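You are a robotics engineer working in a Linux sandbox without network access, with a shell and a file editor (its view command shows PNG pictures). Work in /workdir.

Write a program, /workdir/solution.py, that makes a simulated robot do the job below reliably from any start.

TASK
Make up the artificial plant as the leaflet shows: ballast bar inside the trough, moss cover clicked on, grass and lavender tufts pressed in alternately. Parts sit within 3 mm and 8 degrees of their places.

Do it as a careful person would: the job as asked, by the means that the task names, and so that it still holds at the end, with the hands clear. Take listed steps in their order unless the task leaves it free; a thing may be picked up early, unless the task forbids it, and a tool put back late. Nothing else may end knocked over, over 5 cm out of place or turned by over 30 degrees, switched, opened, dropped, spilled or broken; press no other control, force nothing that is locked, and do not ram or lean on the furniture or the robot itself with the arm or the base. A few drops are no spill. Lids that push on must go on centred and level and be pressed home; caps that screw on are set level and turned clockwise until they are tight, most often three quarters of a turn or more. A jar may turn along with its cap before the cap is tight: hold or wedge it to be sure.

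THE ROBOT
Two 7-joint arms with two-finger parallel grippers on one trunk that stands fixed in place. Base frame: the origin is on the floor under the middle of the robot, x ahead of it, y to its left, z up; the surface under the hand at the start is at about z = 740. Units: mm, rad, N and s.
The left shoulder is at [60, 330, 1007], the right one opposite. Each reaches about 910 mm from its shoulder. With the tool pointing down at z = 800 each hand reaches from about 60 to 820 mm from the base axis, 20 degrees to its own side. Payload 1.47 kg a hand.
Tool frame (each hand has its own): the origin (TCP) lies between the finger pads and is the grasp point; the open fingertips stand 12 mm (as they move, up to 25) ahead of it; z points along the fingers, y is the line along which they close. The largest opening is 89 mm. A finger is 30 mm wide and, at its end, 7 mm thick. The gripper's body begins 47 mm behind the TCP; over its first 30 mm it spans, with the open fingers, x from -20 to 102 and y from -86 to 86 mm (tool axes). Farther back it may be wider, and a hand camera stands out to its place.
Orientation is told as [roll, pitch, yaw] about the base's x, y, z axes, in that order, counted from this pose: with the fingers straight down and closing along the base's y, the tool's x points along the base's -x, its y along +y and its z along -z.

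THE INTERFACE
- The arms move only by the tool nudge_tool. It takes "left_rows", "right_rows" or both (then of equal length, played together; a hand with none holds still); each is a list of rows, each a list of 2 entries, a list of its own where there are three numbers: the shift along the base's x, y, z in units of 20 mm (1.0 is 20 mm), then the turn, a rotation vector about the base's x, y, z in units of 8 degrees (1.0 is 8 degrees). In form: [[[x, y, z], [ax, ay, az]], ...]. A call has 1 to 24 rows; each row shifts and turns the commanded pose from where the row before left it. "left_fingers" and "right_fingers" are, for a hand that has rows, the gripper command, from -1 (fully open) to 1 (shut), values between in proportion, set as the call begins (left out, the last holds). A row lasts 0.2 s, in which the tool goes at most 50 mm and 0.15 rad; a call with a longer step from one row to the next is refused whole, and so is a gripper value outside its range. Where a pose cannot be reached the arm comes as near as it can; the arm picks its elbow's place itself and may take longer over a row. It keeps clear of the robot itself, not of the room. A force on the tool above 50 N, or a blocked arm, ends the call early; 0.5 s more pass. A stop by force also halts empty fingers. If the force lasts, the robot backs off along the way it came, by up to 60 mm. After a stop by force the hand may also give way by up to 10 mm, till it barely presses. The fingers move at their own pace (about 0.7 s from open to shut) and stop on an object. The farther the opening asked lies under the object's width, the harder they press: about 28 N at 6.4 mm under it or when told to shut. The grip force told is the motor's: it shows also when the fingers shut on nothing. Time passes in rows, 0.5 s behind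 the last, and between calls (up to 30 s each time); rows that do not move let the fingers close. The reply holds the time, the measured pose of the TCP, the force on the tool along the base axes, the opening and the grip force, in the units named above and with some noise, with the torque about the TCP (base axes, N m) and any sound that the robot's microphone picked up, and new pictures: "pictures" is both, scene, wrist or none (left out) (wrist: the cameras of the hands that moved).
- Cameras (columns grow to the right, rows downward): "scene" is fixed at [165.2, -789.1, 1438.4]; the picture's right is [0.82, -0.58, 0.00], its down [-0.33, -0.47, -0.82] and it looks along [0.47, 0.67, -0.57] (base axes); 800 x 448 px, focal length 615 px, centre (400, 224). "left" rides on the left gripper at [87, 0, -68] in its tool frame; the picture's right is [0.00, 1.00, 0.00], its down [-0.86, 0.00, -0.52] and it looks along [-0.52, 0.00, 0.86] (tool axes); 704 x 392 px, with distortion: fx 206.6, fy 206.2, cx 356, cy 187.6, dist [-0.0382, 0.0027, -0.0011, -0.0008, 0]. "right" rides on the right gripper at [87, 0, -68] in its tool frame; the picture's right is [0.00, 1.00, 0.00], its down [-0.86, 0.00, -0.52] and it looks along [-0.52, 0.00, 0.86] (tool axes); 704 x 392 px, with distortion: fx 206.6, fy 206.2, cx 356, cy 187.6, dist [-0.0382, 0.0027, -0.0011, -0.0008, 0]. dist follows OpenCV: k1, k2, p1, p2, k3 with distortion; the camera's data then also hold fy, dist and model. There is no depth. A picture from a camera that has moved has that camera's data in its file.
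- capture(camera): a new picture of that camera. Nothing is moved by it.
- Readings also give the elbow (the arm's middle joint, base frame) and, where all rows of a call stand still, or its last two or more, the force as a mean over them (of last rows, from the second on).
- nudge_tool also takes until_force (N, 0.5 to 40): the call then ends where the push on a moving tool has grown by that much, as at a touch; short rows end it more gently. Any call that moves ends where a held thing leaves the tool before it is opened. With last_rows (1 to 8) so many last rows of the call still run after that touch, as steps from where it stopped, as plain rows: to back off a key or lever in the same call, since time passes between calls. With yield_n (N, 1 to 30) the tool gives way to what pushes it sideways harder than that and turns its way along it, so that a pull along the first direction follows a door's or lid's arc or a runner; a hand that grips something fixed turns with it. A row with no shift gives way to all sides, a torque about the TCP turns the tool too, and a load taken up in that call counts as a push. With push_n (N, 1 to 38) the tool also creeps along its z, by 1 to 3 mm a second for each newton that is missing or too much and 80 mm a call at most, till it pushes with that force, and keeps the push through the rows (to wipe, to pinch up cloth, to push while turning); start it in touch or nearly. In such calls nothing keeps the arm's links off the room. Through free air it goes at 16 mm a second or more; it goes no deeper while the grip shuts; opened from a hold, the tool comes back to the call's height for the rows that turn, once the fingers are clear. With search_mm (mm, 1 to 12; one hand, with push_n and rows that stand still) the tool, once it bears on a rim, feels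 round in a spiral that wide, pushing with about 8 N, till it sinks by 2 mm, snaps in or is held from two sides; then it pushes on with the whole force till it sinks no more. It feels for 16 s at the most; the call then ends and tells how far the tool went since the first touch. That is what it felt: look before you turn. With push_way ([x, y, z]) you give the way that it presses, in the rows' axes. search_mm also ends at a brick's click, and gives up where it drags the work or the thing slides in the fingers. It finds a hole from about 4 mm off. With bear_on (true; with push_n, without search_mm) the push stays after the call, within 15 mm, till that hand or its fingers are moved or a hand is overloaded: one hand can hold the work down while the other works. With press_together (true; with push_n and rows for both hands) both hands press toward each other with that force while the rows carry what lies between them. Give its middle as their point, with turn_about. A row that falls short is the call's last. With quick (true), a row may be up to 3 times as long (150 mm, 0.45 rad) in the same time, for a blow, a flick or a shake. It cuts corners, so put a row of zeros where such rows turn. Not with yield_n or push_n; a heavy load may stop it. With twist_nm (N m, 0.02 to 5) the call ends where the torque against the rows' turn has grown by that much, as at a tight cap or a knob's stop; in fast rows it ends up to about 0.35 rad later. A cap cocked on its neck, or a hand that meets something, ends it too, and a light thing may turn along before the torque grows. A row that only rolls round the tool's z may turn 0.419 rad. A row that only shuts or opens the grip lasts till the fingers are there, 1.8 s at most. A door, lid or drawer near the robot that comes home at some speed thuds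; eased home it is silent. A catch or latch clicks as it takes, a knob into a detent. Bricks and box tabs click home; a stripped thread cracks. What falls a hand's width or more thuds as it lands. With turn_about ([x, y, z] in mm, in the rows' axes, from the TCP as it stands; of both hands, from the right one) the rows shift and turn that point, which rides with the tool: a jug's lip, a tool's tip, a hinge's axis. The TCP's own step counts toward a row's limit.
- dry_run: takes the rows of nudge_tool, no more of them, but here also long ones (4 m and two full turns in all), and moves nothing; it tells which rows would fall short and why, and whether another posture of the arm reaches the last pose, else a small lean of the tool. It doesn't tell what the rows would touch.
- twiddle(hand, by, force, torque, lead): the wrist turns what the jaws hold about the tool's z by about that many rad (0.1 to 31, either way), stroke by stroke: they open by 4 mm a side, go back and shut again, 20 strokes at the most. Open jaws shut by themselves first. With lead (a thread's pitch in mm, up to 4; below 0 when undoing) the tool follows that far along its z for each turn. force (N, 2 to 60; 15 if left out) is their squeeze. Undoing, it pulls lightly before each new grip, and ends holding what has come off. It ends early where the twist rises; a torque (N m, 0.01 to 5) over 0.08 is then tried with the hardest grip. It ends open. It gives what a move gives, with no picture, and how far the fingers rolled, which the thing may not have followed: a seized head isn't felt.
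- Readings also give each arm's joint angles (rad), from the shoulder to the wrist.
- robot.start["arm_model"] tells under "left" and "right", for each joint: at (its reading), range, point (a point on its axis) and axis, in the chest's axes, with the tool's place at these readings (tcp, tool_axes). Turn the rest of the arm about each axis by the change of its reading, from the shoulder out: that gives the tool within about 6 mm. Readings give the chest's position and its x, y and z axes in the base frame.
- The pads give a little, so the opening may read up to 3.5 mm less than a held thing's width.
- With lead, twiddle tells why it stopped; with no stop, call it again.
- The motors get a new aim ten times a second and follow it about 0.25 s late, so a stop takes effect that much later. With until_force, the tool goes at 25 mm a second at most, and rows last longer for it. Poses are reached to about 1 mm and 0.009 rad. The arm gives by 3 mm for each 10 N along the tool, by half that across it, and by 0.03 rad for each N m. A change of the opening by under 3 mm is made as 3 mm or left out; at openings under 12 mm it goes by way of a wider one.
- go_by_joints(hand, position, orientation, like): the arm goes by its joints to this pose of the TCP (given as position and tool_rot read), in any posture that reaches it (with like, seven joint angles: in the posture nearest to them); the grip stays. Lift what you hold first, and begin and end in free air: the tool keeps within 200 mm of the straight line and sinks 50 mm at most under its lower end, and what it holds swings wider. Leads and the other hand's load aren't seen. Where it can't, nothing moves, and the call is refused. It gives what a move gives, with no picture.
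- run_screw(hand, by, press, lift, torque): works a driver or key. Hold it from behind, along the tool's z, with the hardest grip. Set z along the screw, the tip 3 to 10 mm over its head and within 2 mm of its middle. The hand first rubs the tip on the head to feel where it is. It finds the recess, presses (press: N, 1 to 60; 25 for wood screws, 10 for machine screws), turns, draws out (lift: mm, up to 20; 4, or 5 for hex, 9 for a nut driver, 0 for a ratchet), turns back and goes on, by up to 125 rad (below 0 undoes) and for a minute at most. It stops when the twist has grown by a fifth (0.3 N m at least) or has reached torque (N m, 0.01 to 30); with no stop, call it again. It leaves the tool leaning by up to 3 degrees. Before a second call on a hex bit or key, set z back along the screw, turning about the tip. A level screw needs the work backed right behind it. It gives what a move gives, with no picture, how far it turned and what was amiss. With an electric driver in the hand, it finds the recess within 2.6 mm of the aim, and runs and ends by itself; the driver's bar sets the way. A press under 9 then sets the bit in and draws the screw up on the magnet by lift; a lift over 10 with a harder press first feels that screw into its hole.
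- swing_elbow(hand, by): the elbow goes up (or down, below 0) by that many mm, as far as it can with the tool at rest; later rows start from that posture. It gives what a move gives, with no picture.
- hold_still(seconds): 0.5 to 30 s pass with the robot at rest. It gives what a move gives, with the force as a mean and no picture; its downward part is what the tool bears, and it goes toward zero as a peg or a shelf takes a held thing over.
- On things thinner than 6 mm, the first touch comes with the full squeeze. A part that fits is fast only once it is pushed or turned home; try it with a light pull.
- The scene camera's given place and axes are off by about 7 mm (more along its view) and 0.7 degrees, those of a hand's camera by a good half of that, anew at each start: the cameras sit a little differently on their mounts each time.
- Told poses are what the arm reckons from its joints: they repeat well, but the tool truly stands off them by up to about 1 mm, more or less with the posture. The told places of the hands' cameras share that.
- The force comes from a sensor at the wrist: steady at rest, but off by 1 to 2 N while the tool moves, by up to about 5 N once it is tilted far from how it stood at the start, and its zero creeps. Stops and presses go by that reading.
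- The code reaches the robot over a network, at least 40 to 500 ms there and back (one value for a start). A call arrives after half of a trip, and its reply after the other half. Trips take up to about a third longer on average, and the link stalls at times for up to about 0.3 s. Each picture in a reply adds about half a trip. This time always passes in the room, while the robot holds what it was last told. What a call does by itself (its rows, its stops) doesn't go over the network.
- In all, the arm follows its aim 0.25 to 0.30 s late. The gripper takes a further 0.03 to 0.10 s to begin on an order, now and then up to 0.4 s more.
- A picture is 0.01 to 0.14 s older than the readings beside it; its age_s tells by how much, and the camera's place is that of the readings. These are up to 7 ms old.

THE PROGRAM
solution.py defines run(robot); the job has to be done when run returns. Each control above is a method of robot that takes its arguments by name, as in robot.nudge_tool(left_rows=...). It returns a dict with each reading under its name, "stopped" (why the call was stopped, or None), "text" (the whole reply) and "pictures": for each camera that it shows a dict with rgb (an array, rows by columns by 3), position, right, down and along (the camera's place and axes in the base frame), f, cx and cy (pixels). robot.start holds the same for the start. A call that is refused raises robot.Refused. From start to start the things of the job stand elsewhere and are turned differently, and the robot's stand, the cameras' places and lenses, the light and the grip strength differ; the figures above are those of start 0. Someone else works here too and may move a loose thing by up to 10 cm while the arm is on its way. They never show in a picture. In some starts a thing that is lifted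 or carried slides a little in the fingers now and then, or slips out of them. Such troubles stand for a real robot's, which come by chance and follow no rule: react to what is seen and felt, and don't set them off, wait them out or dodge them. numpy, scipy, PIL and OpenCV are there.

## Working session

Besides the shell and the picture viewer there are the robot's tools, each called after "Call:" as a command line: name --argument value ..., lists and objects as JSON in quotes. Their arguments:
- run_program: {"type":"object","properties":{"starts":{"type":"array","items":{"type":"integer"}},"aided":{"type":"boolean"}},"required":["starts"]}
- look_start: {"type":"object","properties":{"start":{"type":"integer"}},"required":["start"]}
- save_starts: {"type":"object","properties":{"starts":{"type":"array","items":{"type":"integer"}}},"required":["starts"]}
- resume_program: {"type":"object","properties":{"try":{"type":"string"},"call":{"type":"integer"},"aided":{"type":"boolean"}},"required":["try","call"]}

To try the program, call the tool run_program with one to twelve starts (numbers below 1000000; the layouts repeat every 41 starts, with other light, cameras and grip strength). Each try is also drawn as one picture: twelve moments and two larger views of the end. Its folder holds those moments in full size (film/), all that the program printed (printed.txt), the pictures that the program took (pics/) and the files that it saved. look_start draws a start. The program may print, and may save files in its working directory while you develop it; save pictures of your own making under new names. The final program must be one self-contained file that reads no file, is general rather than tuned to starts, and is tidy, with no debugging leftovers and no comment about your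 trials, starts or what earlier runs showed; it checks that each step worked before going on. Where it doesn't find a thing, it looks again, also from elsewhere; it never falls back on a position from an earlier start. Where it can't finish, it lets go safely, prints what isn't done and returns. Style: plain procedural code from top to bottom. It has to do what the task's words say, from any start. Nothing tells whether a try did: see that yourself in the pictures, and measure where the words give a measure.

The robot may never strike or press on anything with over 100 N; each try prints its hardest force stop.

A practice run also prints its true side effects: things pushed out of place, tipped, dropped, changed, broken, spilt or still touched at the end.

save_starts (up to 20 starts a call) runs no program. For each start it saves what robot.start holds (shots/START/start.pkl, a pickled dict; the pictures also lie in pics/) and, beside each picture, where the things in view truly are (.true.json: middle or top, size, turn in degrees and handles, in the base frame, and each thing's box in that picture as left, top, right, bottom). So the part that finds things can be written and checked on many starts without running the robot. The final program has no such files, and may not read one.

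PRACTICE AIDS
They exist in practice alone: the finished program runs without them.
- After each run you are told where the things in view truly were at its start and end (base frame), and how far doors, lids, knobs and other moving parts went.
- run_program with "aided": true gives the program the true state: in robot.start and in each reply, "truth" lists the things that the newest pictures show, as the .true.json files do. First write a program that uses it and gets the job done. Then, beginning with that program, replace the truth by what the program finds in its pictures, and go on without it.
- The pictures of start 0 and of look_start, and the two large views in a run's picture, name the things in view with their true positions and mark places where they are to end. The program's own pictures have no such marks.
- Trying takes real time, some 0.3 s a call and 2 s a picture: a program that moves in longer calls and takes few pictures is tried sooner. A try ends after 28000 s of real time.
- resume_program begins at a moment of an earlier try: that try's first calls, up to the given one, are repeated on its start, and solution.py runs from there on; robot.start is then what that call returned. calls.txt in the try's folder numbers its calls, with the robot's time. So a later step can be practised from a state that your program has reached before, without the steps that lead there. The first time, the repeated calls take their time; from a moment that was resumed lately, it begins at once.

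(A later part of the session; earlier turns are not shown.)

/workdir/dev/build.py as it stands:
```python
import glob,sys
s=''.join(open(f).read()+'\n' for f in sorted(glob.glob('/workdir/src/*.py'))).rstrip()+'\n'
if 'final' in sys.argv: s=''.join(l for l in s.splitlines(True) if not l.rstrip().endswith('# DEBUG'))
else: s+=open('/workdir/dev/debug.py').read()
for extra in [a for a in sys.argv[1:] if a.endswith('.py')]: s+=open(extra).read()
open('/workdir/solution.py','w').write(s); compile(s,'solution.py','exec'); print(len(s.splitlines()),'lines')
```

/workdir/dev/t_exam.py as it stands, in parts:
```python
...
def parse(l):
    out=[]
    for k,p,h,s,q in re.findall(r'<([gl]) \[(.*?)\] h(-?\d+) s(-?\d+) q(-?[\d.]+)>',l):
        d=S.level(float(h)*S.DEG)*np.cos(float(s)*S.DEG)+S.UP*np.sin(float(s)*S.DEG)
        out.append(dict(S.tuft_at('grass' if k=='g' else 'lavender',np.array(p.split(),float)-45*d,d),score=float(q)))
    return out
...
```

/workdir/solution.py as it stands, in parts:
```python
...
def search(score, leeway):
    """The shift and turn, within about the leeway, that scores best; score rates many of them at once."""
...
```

Call:
run_program --starts '[211,212,213,214,215,216,217,218,219,220,221,222]'

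```text
start 211: the program ran to its end; ended at 2211 s after 1117 calls; force stops 0; side effects: none; picture: runs/045_start211/film.png
truly, at the start (base frame, mm): plant trough middle [624.0, -184.0, 765.0], turned -156.0 degrees; ballast bar middle [711.0, -440.0, 754.0], turned -20.0 degrees; moss cover middle [671.0, -345.0, 748.0], turned -180.0 degrees; grass tuft middle [537.0, 292.0, 753.0], turned 174.0 degrees; lavender tuft middle [466.0, 102.0, 753.0], turned 48.0 degrees; grass tuft middle [437.0, -43.0, 753.0], turned -33.0 degrees; lavender tuft middle [686.0, 376.0, 753.0], turned 73.0 degrees; grass tuft middle [537.0, 226.0, 764.0], turned -37.0 degrees; lavender tuft middle [371.0, 174.0, 753.0], turned -106.0 degrees; grass tuft middle [734.0, 134.0, 753.0], turned 109.0 degrees; tuft rack middle [600.0, 195.0, 748.0], turned -90.0 degrees
truly, at the end (base frame, mm): plant trough middle [541.0, -200.0, 765.0], turned -150.0 degrees; moss cover middle [541.0, -200.0, 791.0], turned -150.0 degrees; grass tuft middle [642.0, -141.0, 832.0], turned 143.0 degrees; lavender tuft middle [541.0, -200.0, 832.0], turned -13.0 degrees; grass tuft middle [440.0, -259.0, 832.0], turned -86.0 degrees; lavender tuft middle [473.0, -239.0, 832.0], turned 108.0 degrees; grass tuft middle [507.0, -219.0, 832.0], turned 165.0 degrees; lavender tuft middle [608.0, -160.0, 832.0], turned -162.0 degrees; grass tuft middle [574.0, -180.0, 832.0], turned 44.0 degrees; tuft rack middle [601.0, 195.0, 748.0], turned -91.0 degrees
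truly, parts that move: light switch rocker turns from -7 (shut) to 7 (open) degrees: 7 at the start, 7 to 7 on the way, 7 at the end
Setback: the cover slipped out of the right hand.
Setback: the grass slipped out of the right hand.
Setback: the grass slipped out of the right hand.
Setback: the grass slipped out of the left hand.
Setback: the tuft does not sit well in the right hand.
Setback: the lavender slipped out of the right hand.
Setback: the lavender slipped out of the right hand.
Setback: the lavender slipped out of the right hand.
The plant is made up.

start 212: the program ran to its end; ended at 1189 s after 732 calls; force stops 0; side effects: none; picture: runs/045_start212/film.png
truly, at the start (base frame, mm): plant trough middle [499.0, -186.0, 765.0], turned -10.0 degrees; ballast bar middle [471.0, -532.0, 754.0], turned -69.0 degrees; moss cover middle [505.0, -333.0, 748.0], turned 18.0 degrees; grass tuft middle [648.0, 306.0, 753.0], turned -112.0 degrees; lavender tuft middle [487.0, -43.0, 753.0], turned -130.0 degrees; grass tuft middle [632.0, 63.0, 753.0], turned -160.0 degrees; lavender tuft middle [369.0, 236.0, 759.0], turned -129.0 degrees; grass tuft middle [601.0, -86.0, 753.0], turned -127.0 degrees; lavender tuft middle [727.0, 190.0, 753.0], turned 107.0 degrees; grass tuft middle [512.0, 179.0, 753.0], turned 175.0 degrees; tuft rack middle [447.0, 166.0, 748.0], turned -79.0 degrees
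truly, at the end (base frame, mm): plant trough middle [501.0, -183.0, 765.0], turned -11.0 degrees; moss cover middle [501.0, -183.0, 791.0], turned -11.0 degrees; grass tuft middle [616.0, -205.0, 832.0], turned -114.0 degrees; lavender tuft middle [501.0, -183.0, 832.0], turned -88.0 degrees; grass tuft middle [540.0, -190.0, 832.0], turned -115.0 degrees; lavender tuft middle [425.0, -168.0, 832.0], turned -143.0 degrees; grass tuft middle [463.0, -176.0, 832.0], turned -146.0 degrees; lavender tuft middle [578.0, -198.0, 832.0], turned -146.0 degrees; grass tuft middle [386.0, -161.0, 832.0], turned 68.0 degrees; tuft rack middle [447.0, 166.0, 748.0], turned -79.0 degrees
Setback: the grass slipped out of the left hand.
Setback: the right hand was stopped on its way.
Setback: the tuft does not sit well in the right hand.
The plant is made up.

start 213: the program ran to its end; ended at 1174 s after 609 calls; force stops 0; side effects: none; picture: runs/045_start213/film.png
truly, at the start (base frame, mm): plant trough middle [553.0, -51.0, 765.0], turned -89.0 degrees; ballast bar middle [536.0, -361.0, 754.0], turned -9.0 degrees; moss cover middle [459.0, -274.0, 748.0], turned -178.0 degrees; grass tuft middle [386.0, 50.0, 753.0], turned -19.0 degrees; lavender tuft middle [625.0, -74.0, 753.0], turned 37.0 degrees; grass tuft middle [426.0, 149.0, 753.0], turned 97.0 degrees; lavender tuft middle [681.0, 168.0, 753.0], turned -177.0 degrees; grass tuft middle [663.0, 440.0, 753.0], turned -70.0 degrees; lavender tuft middle [636.0, 283.0, 753.0], turned -104.0 degrees; grass tuft middle [355.0, 365.0, 753.0], turned -67.0 degrees; tuft rack middle [550.0, 245.0, 748.0], turned -90.0 degrees
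truly, at the end (base frame, mm): plant trough middle [523.0, -361.0, 765.0], turned -90.0 degrees; moss cover middle [523.0, -361.0, 791.0], turned -90.0 degrees; grass tuft middle [523.0, -400.0, 832.0], turned -171.0 degrees; lavender tuft middle [523.0, -439.0, 832.0], turned -164.0 degrees; grass tuft middle [523.0, -478.0, 832.0], turned 133.0 degrees; lavender tuft middle [523.0, -361.0, 832.0], turned -176.0 degrees; grass tuft middle [523.0, -322.0, 832.0], turned 4.0 degrees; lavender tuft middle [523.0, -283.0, 832.0], turned -136.0 degrees; grass tuft middle [523.0, -244.0, 832.0], turned 6.0 degrees; tuft rack middle [550.0, 245.0, 748.0], turned -90.0 degrees
The plant is made up.

start 214: the program ran to its end; ended at 1181 s after 585 calls; force stops 0; side effects: none; picture: runs/045_start214/film.png
truly, at the start (base frame, mm): plant trough middle [524.0, -64.0, 765.0], turned 166.0 degrees; ballast bar middle [559.0, -373.0, 754.0], turned 143.0 degrees; moss cover middle [503.0, -231.0, 748.0], turned 9.0 degrees; grass tuft middle [395.0, 398.0, 753.0], turned -34.0 degrees; lavender tuft middle [641.0, 134.0, 753.0], turned 47.0 degrees; grass tuft middle [375.0, 163.0, 753.0], turned 151.0 degrees; lavender tuft middle [581.0, 473.0, 753.0], turned -168.0 degrees; grass tuft middle [387.0, 294.0, 753.0], turned -110.0 degrees; lavender tuft middle [464.0, 73.0, 753.0], turned 159.0 degrees; grass tuft middle [519.0, 77.0, 753.0], turned 102.0 degrees; tuft rack middle [550.0, 295.0, 748.0], turned -90.0 degrees
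truly, at the end (base frame, mm): plant trough middle [563.0, -259.0, 765.0], turned 180.0 degrees; moss cover middle [563.0, -259.0, 791.0], turned 180.0 degrees; grass tuft middle [524.0, -259.0, 832.0], turned -57.0 degrees; lavender tuft middle [641.0, -260.0, 832.0], turned -135.0 degrees; grass tuft middle [446.0, -259.0, 832.0], turned -102.0 degrees; lavender tuft middle [485.0, -259.0, 832.0], turned -76.0 degrees; grass tuft middle [602.0, -259.0, 832.0], turned -62.0 degrees; lavender tuft middle [563.0, -259.0, 832.0], turned -73.0 degrees; grass tuft middle [680.0, -260.0, 832.0], turned -170.0 degrees; tuft rack middle [550.0, 295.0, 748.0], turned -90.0 degrees
truly, parts that move: light switch rocker turns from -7 (shut) to 7 (open) degrees: 7 at the start, 7 to 7 on the way, 7 at the end
The plant is made up.

start 215: the program ran to its end; ended at 1101 s after 633 calls; force stops 0; side effects: none; picture: runs/045_start215/film.png
truly, at the start (base frame, mm): plant trough middle [609.0, -183.0, 765.0], turned -1.0 degrees; ballast bar middle [774.0, -422.0, 754.0], turned -2.0 degrees; moss cover middle [518.0, -316.0, 748.0], turned -178.0 degrees; grass tuft middle [527.0, -34.0, 753.0], turned 1.0 degrees; lavender tuft middle [426.0, 226.0, 753.0], turned 60.0 degrees; grass tuft middle [586.0, 380.0, 753.0], turned 73.0 degrees; lavender tuft middle [750.0, 184.0, 753.0], turned -18.0 degrees; grass tuft middle [702.0, -98.0, 753.0], turned 129.0 degrees; lavender tuft middle [587.0, -72.0, 753.0], turned -3.0 degrees; grass tuft middle [682.0, 21.0, 753.0], turned -179.0 degrees; tuft rack middle [600.0, 195.0, 748.0], turned -90.0 degrees
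truly, at the end (base frame, mm): plant trough middle [542.0, -279.0, 765.0], turned -30.0 degrees; moss cover middle [542.0, -279.0, 791.0], turned 150.0 degrees; grass tuft middle [643.0, -338.0, 832.0], turned -84.0 degrees; lavender tuft middle [475.0, -240.0, 832.0], turned -107.0 degrees; grass tuft middle [508.0, -259.0, 832.0], turned -113.0 degrees; lavender tuft middle [542.0, -279.0, 832.0], turned -73.0 degrees; grass tuft middle [441.0, -220.0, 832.0], turned -104.0 degrees; lavender tuft middle [609.0, -318.0, 832.0], turned -107.0 degrees; grass tuft middle [576.0, -299.0, 832.0], turned -110.0 degrees
Setback: something is in the way of the fingers at the cover.
The plant is made up.

start 216: the program ran to its end; ended at 1539 s after 936 calls; force stops 0; side effects: none; picture: runs/045_start216/film.png
truly, at the start (base frame, mm): plant trough middle [477.0, 91.0, 765.0], turned 168.0 degrees; ballast bar middle [564.0, -326.0, 754.0], turned -172.0 degrees; moss cover middle [529.0, -199.0, 748.0], turned -178.0 degrees; grass tuft middle [702.0, 140.0, 753.0], turned 68.0 degrees; lavender tuft middle [630.0, -37.0, 753.0], turned -38.0 degrees; grass tuft middle [727.0, 311.0, 760.0], turned 96.0 degrees; lavender tuft middle [586.0, 261.0, 763.0], turned -98.0 degrees; grass tuft middle [470.0, -36.0, 753.0], turned -107.0 degrees; lavender tuft middle [476.0, 382.0, 753.0], turned 110.0 degrees; grass tuft middle [392.0, 176.0, 753.0], turned 89.0 degrees; tuft rack middle [660.0, 321.0, 748.0], turned -104.0 degrees; leaflet middle [887.0, -63.0, 873.0], turned -88.0 degrees
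truly, at the end (base frame, mm): plant trough middle [542.0, -281.0, 765.0], turned 150.0 degrees; moss cover middle [542.0, -281.0, 791.0], turned -30.0 degrees; grass tuft middle [441.0, -223.0, 832.0], turned -75.0 degrees; lavender tuft middle [475.0, -242.0, 832.0], turned -15.0 degrees; grass tuft middle [644.0, -339.0, 832.0], turned -103.0 degrees; lavender tuft middle [610.0, -319.0, 832.0], turned -121.0 degrees; grass tuft middle [508.0, -261.0, 832.0], turned -133.0 degrees; lavender tuft middle [542.0, -281.0, 832.0], turned -112.0 degrees; grass tuft middle [576.0, -300.0, 832.0], turned 169.0 degrees; tuft rack middle [660.0, 322.0, 748.0], turned -104.0 degrees
Setback: the bar slipped out of the right hand.
Setback: the bar lay on its narrow side.
Setback: the planter slipped out of the right hand.
Setback: the grass slipped out of the right hand.
Setback: the fingers did not shut on the grass.
Setback: the fingers did not shut on the grass.
The plant is made up.

start 217: the program ran to its end; ended at 1143 s after 651 calls; force stops 0; side effects: none; picture: runs/045_start217/film.png
truly, at the start (base frame, mm): plant trough middle [601.0, -91.0, 765.0], turned -19.0 degrees; ballast bar middle [558.0, -372.0, 754.0], turned -17.0 degrees; moss cover middle [534.0, -276.0, 748.0], turned -1.0 degrees; grass tuft middle [551.0, 110.0, 753.0], turned 115.0 degrees; lavender tuft middle [596.0, 296.0, 760.0], turned 54.0 degrees; grass tuft middle [705.0, 141.0, 753.0], turned -162.0 degrees; lavender tuft middle [419.0, 55.0, 753.0], turned -139.0 degrees; grass tuft middle [728.0, 372.0, 753.0], turned -116.0 degrees; lavender tuft middle [392.0, 216.0, 753.0], turned -159.0 degrees; grass tuft middle [447.0, 329.0, 758.0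], turned -95.0 degrees; tuft rack middle [536.0, 267.0, 748.0], turned -83.0 degrees
truly, at the end (base frame, mm): plant trough middle [564.0, -300.0, 765.0], turned -30.0 degrees; moss cover middle [564.0, -300.0, 791.0], turned -30.0 degrees; grass tuft middle [665.0, -358.0, 832.0], turned 106.0 degrees; lavender tuft middle [496.0, -261.0, 832.0], turned -134.0 degrees; grass tuft middle [598.0, -319.0, 832.0], turned -111.0 degrees; lavender tuft middle [631.0, -339.0, 832.0], turned -164.0 degrees; grass tuft middle [530.0, -280.0, 832.0], turned -104.0 degrees; lavender tuft middle [564.0, -300.0, 832.0], turned 69.0 degrees; grass tuft middle [463.0, -241.0, 832.0], turned -109.0 degrees; tuft rack middle [536.0, 267.0, 748.0], turned -83.0 degrees
Setback: the lavender slipped out of the left hand.
The plant is made up.

start 218: the program ran to its end; ended at 1532 s after 928 calls; force stops 0; side effects: none; picture: runs/045_start218/film.png
truly, at the start (base frame, mm): plant trough middle [610.0, -80.0, 765.0], turned -90.0 degrees; ballast bar middle [680.0, -451.0, 754.0], turned 174.0 degrees; moss cover middle [546.0, -345.0, 748.0], turned 180.0 degrees; grass tuft middle [421.0, 275.0, 753.0], turned 153.0 degrees; lavender tuft middle [723.0, 17.0, 753.0], turned 74.0 degrees; grass tuft middle [401.0, 10.0, 753.0], turned -172.0 degrees; lavender tuft middle [717.0, -109.0, 753.0], turned 17.0 degrees; grass tuft middle [657.0, 164.0, 753.0], turned 52.0 degrees; lavender tuft middle [536.0, 33.0, 753.0], turned 5.0 degrees; grass tuft middle [410.0, 92.0, 761.0], turned -79.0 degrees; tuft rack middle [475.0, 110.0, 748.0], turned -92.0 degrees
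truly, at the end (base frame, mm): plant trough middle [562.0, -340.0, 765.0], turned -90.0 degrees; moss cover middle [562.0, -340.0, 791.0], turned 90.0 degrees; grass tuft middle [562.0, -301.0, 832.0], turned 2.0 degrees; lavender tuft middle [562.0, -418.0, 832.0], turned -135.0 degrees; grass tuft middle [562.0, -223.0, 832.0], turned 153.0 degrees; lavender tuft middle [562.0, -340.0, 832.0], turned 165.0 degrees; grass tuft middle [562.0, -457.0, 832.0], turned -180.0 degrees; lavender tuft middle [562.0, -262.0, 832.0], turned -164.0 degrees; grass tuft middle [562.0, -379.0, 832.0], turned 178.0 degrees
Setback: the bar has shifted in the fingers.
Setback: the bar slipped out of the right hand.
Setback: the bar lay on its narrow side.
Setback: the cover slipped out of the right hand.
Setback: the grass slipped out of the left hand.
Setback: the grass slipped out of the right hand.
Setback: the lavender slipped out of the left hand.
The plant is made up.

start 219: the program ran to its end; ended at 1217 s after 637 calls; force stops 0; side effects: none; picture: runs/045_start219/film.png
truly, at the start (base frame, mm): plant trough middle [610.0, -124.0, 765.0], turned -171.0 degrees; ballast bar middle [560.0, -479.0, 754.0], turned 100.0 degrees; moss cover middle [569.0, -290.0, 748.0], turned 9.0 degrees; grass tuft middle [626.0, 279.0, 790.0], turned 90.0 degrees; lavender tuft middle [434.0, 113.0, 753.0], turned -115.0 degrees; grass tuft middle [542.0, 322.0, 753.0], turned -29.0 degrees; lavender tuft middle [541.0, 3.0, 753.0], turned -13.0 degrees; grass tuft middle [723.0, 271.0, 753.0], turned -100.0 degrees; lavender tuft middle [676.0, 357.0, 753.0], turned -66.0 degrees; grass tuft middle [745.0, 62.0, 753.0], turned -155.0 degrees
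truly, at the end (base frame, mm): plant trough middle [541.0, -218.0, 765.0], turned -150.0 degrees; moss cover middle [541.0, -218.0, 791.0], turned 30.0 degrees; grass tuft middle [642.0, -159.0, 832.0], turned 71.0 degrees; lavender tuft middle [474.0, -257.0, 832.0], turned -46.0 degrees; grass tuft middle [440.0, -277.0, 832.0], turned -22.0 degrees; lavender tuft middle [541.0, -218.0, 832.0], turned -51.0 degrees; grass tuft middle [507.0, -238.0, 832.0], turned -44.0 degrees; lavender tuft middle [609.0, -179.0, 832.0], turned -44.0 degrees; grass tuft middle [575.0, -198.0, 832.0], turned -35.0 degrees; tuft rack middle [600.0, 195.0, 748.0], turned -90.0 degrees
truly, parts that move: light switch rocker turns from -7 (shut) to 7 (open) degrees: 7 at the start, 7 to 7 on the way, 7 at the end
Setback: something is in the way of the fingers at the cover.
The plant is made up.

start 220: the program ran to its end; ended at 1097 s after 633 calls; force stops 0; side effects: none; picture: runs/045_start220/film.png
truly, at the start (base frame, mm): plant trough middle [560.0, -30.0, 765.0], turned -90.0 degrees; ballast bar middle [512.0, -363.0, 754.0], turned -30.0 degrees; moss cover middle [536.0, -233.0, 748.0], turned -3.0 degrees; grass tuft middle [677.0, 405.0, 753.0], turned -109.0 degrees; lavender tuft middle [463.0, 63.0, 753.0], turned 117.0 degrees; grass tuft middle [458.0, -84.0, 753.0], turned 87.0 degrees; lavender tuft middle [677.0, -22.0, 753.0], turned -166.0 degrees; grass tuft middle [621.0, 297.0, 753.0], turned -53.0 degrees; lavender tuft middle [488.0, 273.0, 760.0], turned -124.0 degrees; grass tuft middle [705.0, 103.0, 753.0], turned -71.0 degrees; tuft rack middle [550.0, 245.0, 748.0], turned -90.0 degrees; leaflet middle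 [866.0, -47.0, 873.0], turned -90.0 degrees
truly, at the end (base frame, mm): plant trough middle [604.0, -360.0, 765.0], turned -90.0 degrees; moss cover middle [604.0, -360.0, 791.0], turned -90.0 degrees; grass tuft middle [604.0, -477.0, 832.0], turned 168.0 degrees; lavender tuft middle [604.0, -360.0, 832.0], turned -166.0 degrees; grass tuft middle [604.0, -399.0, 832.0], turned -176.0 degrees; lavender tuft middle [604.0, -282.0, 832.0], turned -40.0 degrees; grass tuft middle [604.0, -243.0, 832.0], turned 75.0 degrees; lavender tuft middle [604.0, -438.0, 832.0], turned 137.0 degrees; grass tuft middle [604.0, -321.0, 832.0], turned -12.0 degrees; tuft rack middle [553.0, 245.0, 748.0], turned -91.0 degrees
The plant is made up.

start 221: the program ran to its end; ended at 1547 s after 796 calls; force stops 0; side effects: none; picture: runs/045_start221/film.png
truly, at the start (base frame, mm): plant trough middle [511.0, 68.0, 765.0], turned 23.0 degrees; ballast bar middle [673.0, -321.0, 754.0], turned -74.0 degrees; moss cover middle [464.0, -127.0, 748.0], turned 176.0 degrees; grass tuft middle [716.0, 140.0, 753.0], turned 10.0 degrees; lavender tuft middle [660.0, 513.0, 753.0], turned 142.0 degrees; grass tuft middle [713.0, 324.0, 753.0], turned -81.0 degrees; lavender tuft middle [697.0, -78.0, 753.0], turned -33.0 degrees; grass tuft middle [490.0, 404.0, 753.0], turned 180.0 degrees; lavender tuft middle [600.0, 477.0, 753.0], turned 28.0 degrees; grass tuft middle [788.0, 459.0, 753.0], turned -66.0 degrees; tuft rack middle [600.0, 345.0, 748.0], turned -90.0 degrees
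truly, at the end (base frame, mm): plant trough middle [566.0, -280.0, 765.0], turned -1.0 degrees; moss cover middle [566.0, -280.0, 791.0], turned 179.0 degrees; grass tuft middle [449.0, -279.0, 832.0], turned -103.0 degrees; lavender tuft middle [488.0, -280.0, 832.0], turned -105.0 degrees; grass tuft middle [605.0, -281.0, 832.0], turned -64.0 degrees; lavender tuft middle [566.0, -280.0, 832.0], turned -78.0 degrees; grass tuft middle [527.0, -280.0, 832.0], turned -138.0 degrees; lavender tuft middle [644.0, -281.0, 832.0], turned -17.0 degrees; grass tuft middle [683.0, -282.0, 832.0], turned -76.0 degrees
Setback: the grass slipped out of the left hand.
Setback: the lavender tuft is not where it was.
Setback: the lavender slipped out of the right hand.
The plant is made up.

start 222: the program ran to its end; ended at 1713 s after 1081 calls; force stops 0; side effects: none; picture: runs/045_start222/film.png
truly, at the start (base frame, mm): plant trough middle [531.0, -96.0, 765.0], turned -10.0 degrees; ballast bar middle [645.0, -397.0, 754.0], turned 40.0 degrees; moss cover middle [507.0, -210.0, 748.0], turned -175.0 degrees; grass tuft middle [504.0, 303.0, 753.0], turned 111.0 degrees; lavender tuft middle [759.0, 209.0, 753.0], turned -83.0 degrees; grass tuft middle [682.0, 10.0, 753.0], turned -103.0 degrees; lavender tuft middle [322.0, 77.0, 753.0], turned 115.0 degrees; grass tuft middle [672.0, 86.0, 753.0], turned 73.0 degrees; lavender tuft middle [342.0, 134.0, 753.0], turned 148.0 degrees; grass tuft middle [669.0, 186.0, 753.0], turned -169.0 degrees; tuft rack middle [550.0, 145.0, 748.0], turned -90.0 degrees; leaflet middle [854.0, -124.0, 873.0], turned -89.0 degrees
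truly, at the end (base frame, mm): plant trough middle [483.0, -319.0, 765.0], turned -60.0 degrees; moss cover middle [483.0, -319.0, 791.0], turned 120.0 degrees; grass tuft middle [543.0, -420.0, 832.0], turned -167.0 degrees; lavender tuft middle [523.0, -386.0, 832.0], turned -165.0 degrees; grass tuft middle [424.0, -218.0, 832.0], turned -158.0 degrees; lavender tuft middle [444.0, -251.0, 832.0], turned -10.0 degrees; grass tuft middle [464.0, -285.0, 832.0], turned 108.0 degrees; lavender tuft middle [483.0, -319.0, 832.0], turned -171.0 degrees; grass tuft middle [503.0, -352.0, 832.0], turned -106.0 degrees; tuft rack middle [550.0, 145.0, 748.0], turned -90.0 degrees
truly, parts that move: light switch rocker turns from -7 (shut) to 7 (open) degrees: 7 at the start, 7 to 7 on the way, 7 at the end
Setback: the bar slipped out of the right hand.
Setback: the bar slipped out of the right hand.
Setback: the bar slipped out of the right hand.
Setback: the bar lay on its narrow side.
Setback: the planter slipped out of the right hand.
Setback: the planter slipped out of the right hand.
Setback: the tuft does not sit well in the right hand.
Setback: the grass slipped out of the right hand.
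Setback: the lavender slipped out of the right hand.
The plant is made up.
```

```bash
cd /workdir && grep -n -B5 -A1 "did not shut" runs/045_start216/notes.txt | cut -c1-330; echo; for s in 215 219; do grep -n -B3 -A4 "in the way" runs/045_start$s/notes.txt | cut -c1-220; echo; done; grep -n -B4 -A5 "not where it was" runs/045_start221/notes.txt | cut -c1-420; echo; grep -n -B4 "not sit well" runs/045_start2{11,12,22}/notes.txt | cut -c1-250
```

```text
190-936 press 17 ['heard: snap'] [ 506.3 -260.2  853.6] [-4.9, -0.4, 16.6]
191-941 STEP plant (6,) 0
192-952 examine <l [724.2 168.6 752.6] h-152 s11 q1.49> <g [706.1 191.2 762.3] h60 s-30 q1.07>
193-952 chosen <g [706.1 191.2 762.3] h60 s-30 q1.07> left True 12.01 34
194-967 grasp left grass 0.00 [-0.62 -0.86 -0.78]
195:969 Setback: the fingers did not shut on the grass
196-998 box <planter [ 539.4 -283.   799.5] h149.9> 0.96
--
205-1005 check 5 False -1.00
206-1005 check 6 False -1.00
207-1014 examine <l [724.4 168.6 752.7] h-152 s11 q1.48> <g [702.6 185.5 767. ] h60 s-17 q0.91>
208-1014 chosen <g [702.6 185.5 767. ] h60 s-17 q0.91> left True 14.07 34
209-1029 grasp left grass 0.00 [ 0.87 -0.27  0.53]
210:1031 Setback: the fingers did not shut on the grass
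211-1064 box <planter [ 538.8 -281.9  799.5] h150.2> 0.71

30-89 box <cover [ 519.2 -315.7  757. ] h2.1> 1.00
31-89 measure right <cover [ 519.  -315.8  757. ] h2.1> 1.00 0.35 [0, 1, 2, 3, 4, 5, 6] 0.04
32-97 touch [0.57 0.41 3.65]
33:97 Setback: something is in the way of the fingers at the cover
34-130 box <cover [ 437.8 -377.9  757. ] h4.0> 0.84
35-130 box askew 0 <cover [ 437.9 -379.6  758. ] h4.1> [ 0.01 -0.1   1.  ] 0.84
36-130 box askew 20 <cover [ 437.9 -379.6  758. ] h4.1> [ 0.01 -0.1   0.99] 0.84
37-130 box askew 45 <cover [ 446.5 -334.6  789.9] h8.9> [-0.03 -0.18  0.98] 0.56

30-104 box <cover [ 569.2 -288.6  757. ] h8.5> 1.00
31-104 measure right <cover [ 569.2 -288.7  757. ] h8.5> 1.00 0.53 [0, 1, 2, 3, 4, 5, 6] 0.13
32-116 touch [ 1.25 -0.33  4.15]
33:116 Setback: something is in the way of the fingers at the cover
34-155 box <cover [ 604.4 -242.5  757. ] h14.3> 1.00
35-155 box <trough [ 608.7 -122.9  790. ] h8.2> 0.98
36-155 box <rack [603.  196.3 757. ] h89.6> 0.95
37-155 rivals ('<g [622.8 280.9 803.3] h42 s-76 q0.22>', array([0.07])) ('<g [634.3 297.1 793.5] h-117 s11 q0.13>', array([0.1]))

160-1166 examine <l [600.1 479.5 753.2] h151 s11 q1.69>
161-1182 grasp left lavender 32.40 [-0.12 -0.3  -0.05]
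162-1194 put down left <l [429.1 454.7 770.1] h150 s40 q1.69> 0.31
163-1199 chosen <l [420.7 459.6 753.3] h150 s11 q1.00> left True 1.48 34
164:1205 Setback: the lavender tuft is not where it was
165-1241 box <planter [ 566.2 -281.8  799.5] h-0.0> 0.97
166-1241 box <rack [601.3 347.5 757. ] h90.0> 0.94
167-1241 survey <leaflet [868.5 182.8 871.7] h93.0> <planter [ 564.2 -280.3  799.5] h0.2> <rack [601.3 347.5 757. ] h90.0> <l [464.8 335.8 752.1] h-109 s10 q0.57> <g [ 447.2 -280.6  832. ] h0 s90 q0.00> <l [ 486.2 -280.5  832. ] h0 s90 q0.00> <g [ 525.2 -280.4  832. ] h0 s90 q0.00> <l [ 564.2 -280.3  832. ] h0 s90 q0.00> <g [ 603.2 -280.2  832. ] h0 s90 q0.00> <g [ 681.2 -280.   832. ] h0 s90 q0.00>
168-1241 STEP plant (5,) 1
169-1250 check 0 True 0.46

runs/045_start211/notes.txt-179-1167 socket 6 [0.12 0.36 0.  ] [3, 5, 6] 0.06
runs/045_start211/notes.txt-180-1167 alike 0.57
runs/045_start211/notes.txt-181-1195 peg fit [array([-0.8, -0.5, -0.1,  0.1]), array([ 0.1,  1.4,  0.1, -0. ]), array([-0.1, -1. , -1. , -0. ]), array([-0.1,  0.6,  1.9, -0. ])] [-0.25 -2.33]
runs/045_start211/notes.txt-182-1195 inspect [ 1.3  -4.65 46.72] [ 0.55 -2.47  1.77] 3 None
runs/045_start211/notes.txt:183:1195 Setback: the tuft does not sit well in the right hand
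--
runs/045_start212/notes.txt-146-885 socket 3 [-0.48  0.25  0.  ] [3, 5] 0.10
runs/045_start212/notes.txt-147-885 alike 0.33
runs/045_start212/notes.txt-148-906 peg fit [array([-1.5, -0.5,  0.7, -0.2]), array([ 0.2,  0.1, -0.2, -0.1]), array([ 0.2, -1.8, -2.9,  0.2]), array([ 0.5, -0.2,  0.5,  0. ])] [-0.91  0.  ]
runs/045_start212/notes.txt-149-906 inspect [-3.29  0.47 42.77] [ 0.29 -3.37 -1.92] 3 None
runs/045_start212/notes.txt:150:906 Setback: the tuft does not sit well in the right hand
--
runs/045_start222/notes.txt-157-738 offered [475.2  40.1 846.7] -10.11 -4.08 <g [474.9   8.9 856.3] h-90 s59 q0.45> None
runs/045_start222/notes.txt-158-750 received 68.00 32.50 [0.3, 0.8, 1.0]
runs/045_start222/notes.txt-159-776 peg fit [array([0.2, 0.4, 0.4, 0.3]), array([-0.2,  0.1,  2.7,  0.4]), array([ 0.1,  0.2,  0.5, -0.1]), array([-1. ,  0.1,  0. , -0.9])] [-0.46  0.99]
runs/045_start222/notes.txt-160-776 inspect [ 3.08  9.66 42.04] [ 2.85  3.38 -2.52] 3 None
runs/045_start222/notes.txt:161:776 Setback: the tuft does not sit well in the right hand
```

```bash
cd /workdir && python3 - <<'E'
import re,glob
for f in sorted(glob.glob('src/*.py')):
    s=open(f).read(); t=s.rstrip('\n')+'\n\n'
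    if s!=t: print(f, repr(s[-20:]))
    if not f.endswith('k_run.py'): open(f,'w').write(t)
E
python3 dev/build.py final && python3 - <<'E'
import re,ast
s=open('/workdir/solution.py').read()
print('triple blanks', [s[:m.start()].count('\n')+1 for m in re.finditer(r'\n\n\n\n',s)])
print('long', [i+1 for i,l in enumerate(s.splitlines()) if len(l)>120], 'trailing', [i+1 for i,l in enumerate(s.splitlines()) if l!=l.rstrip()])
print([ (i+1,l.strip()) for i,l in enumerate(s.splitlines()) if re.search(r'\b(note|keep|show|truth|true_tuft|DEBUG|pickle|open)\(|truth|DEBUG|print\(|trial|TODO',l)])
t=ast.parse(s)
names=[n.id for n in ast.walk(t) if isinstance(n,ast.Name) and isinstance(n.ctx,ast.Load)]
defs=[n.name for n in t.body if isinstance(n,(ast.FunctionDef,ast.ClassDef))]
tops=[x.id for n in t.body if isinstance(n,ast.Assign) for tg in n.targets for x in ast.walk(tg) if isinstance(x,ast.Name)]
print('unused', [d for d in defs+tops if d not in names])
import builtins
stored={n.id for n in ast.walk(t) if isinstance(n,ast.Name) and isinstance(n.ctx,ast.Store)}|{a.arg for n in ast.walk(t) if isinstance(n,ast.arguments) for a in n.args+n.kwonlyargs+[x for x in (n.vararg,n.kwarg) if x]}|{n.name for n in ast.walk(t) if isinstance(n,(ast.FunctionDef,ast.ClassDef))}|{(a.asname or a.name) for n in ast.walk(t) if isinstance(n,(ast.Import,ast.ImportFrom)) for a in n.names}|{'setback'}
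print('undefined', sorted(set(names)-stored-set(dir(builtins))))
E
diff <(grep -v '^$' solution.py) <(grep -v '^$' dev/cand_044.py) && echo same-but-blanks; cp solution.py dev/good_045.py
```

```text
src/a_head.py 'urn([roll, 0, 0])\n\n\n'
src/b_arm.py 'rd\n    return point\n'
src/c_see.py 'rip["axes"][:, 0])}\n'
src/d_rings.py 'est.x * scale)[6:])\n'
src/e_tufts.py '[:6]), agree=agree)\n'
src/f_room.py 'ok(hand, past_load)\n'
src/g_survey.py 'd} has been moved")\n'
src/h_grip.py '\n    put_down(hand)\n'
src/i_parts.py 'elease("right", 76)\n'
src/j_plant.py 'hift_box("planter")\n'
src/k_run.py 'plant is made up.")\n'
2004 lines
triple blanks [260, 546, 596, 855, 996, 1096, 1261, 1493, 1922]
long [] trailing []
[(1969, 'print(f"Setback: {setback}.")'), (2004, 'print(f"Not done: {undone}." if undone else "The plant is made up.")')]
unused []
undefined []
same-but-blanks
```

```bash
cd /workdir && python3 - <<'E'
import glob
for f in sorted(glob.glob('src/*.py')):
    s=open(f).read().strip('\n')+'\n'
    open(f,'w').write(s if f.endswith('k_run.py') else s+'\n')
E
python3 dev/build.py final && python3 - <<'E'
import re
s=open('/workdir/solution.py').read()
print('triple blanks', [s[:m.start()].count('\n')+1 for m in re.finditer(r'\n\n\n\n',s)])
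L=s.splitlines()
print('headers without two blanks', [i+1 for i,l in enumerate(L) if (l.startswith('# -----') or l.startswith('def ')) and not (L[i-1]=='' and (L[i-2]=='' or L[i-2].startswith('# ----')))])
E
diff <(grep -v '^$' solution.py) <(grep -v '^$' dev/cand_044.py) && echo same-but-blanks; cp solution.py dev/good_045.py
```

```text
1995 lines
triple blanks []
headers without two blanks []
same-but-blanks
```

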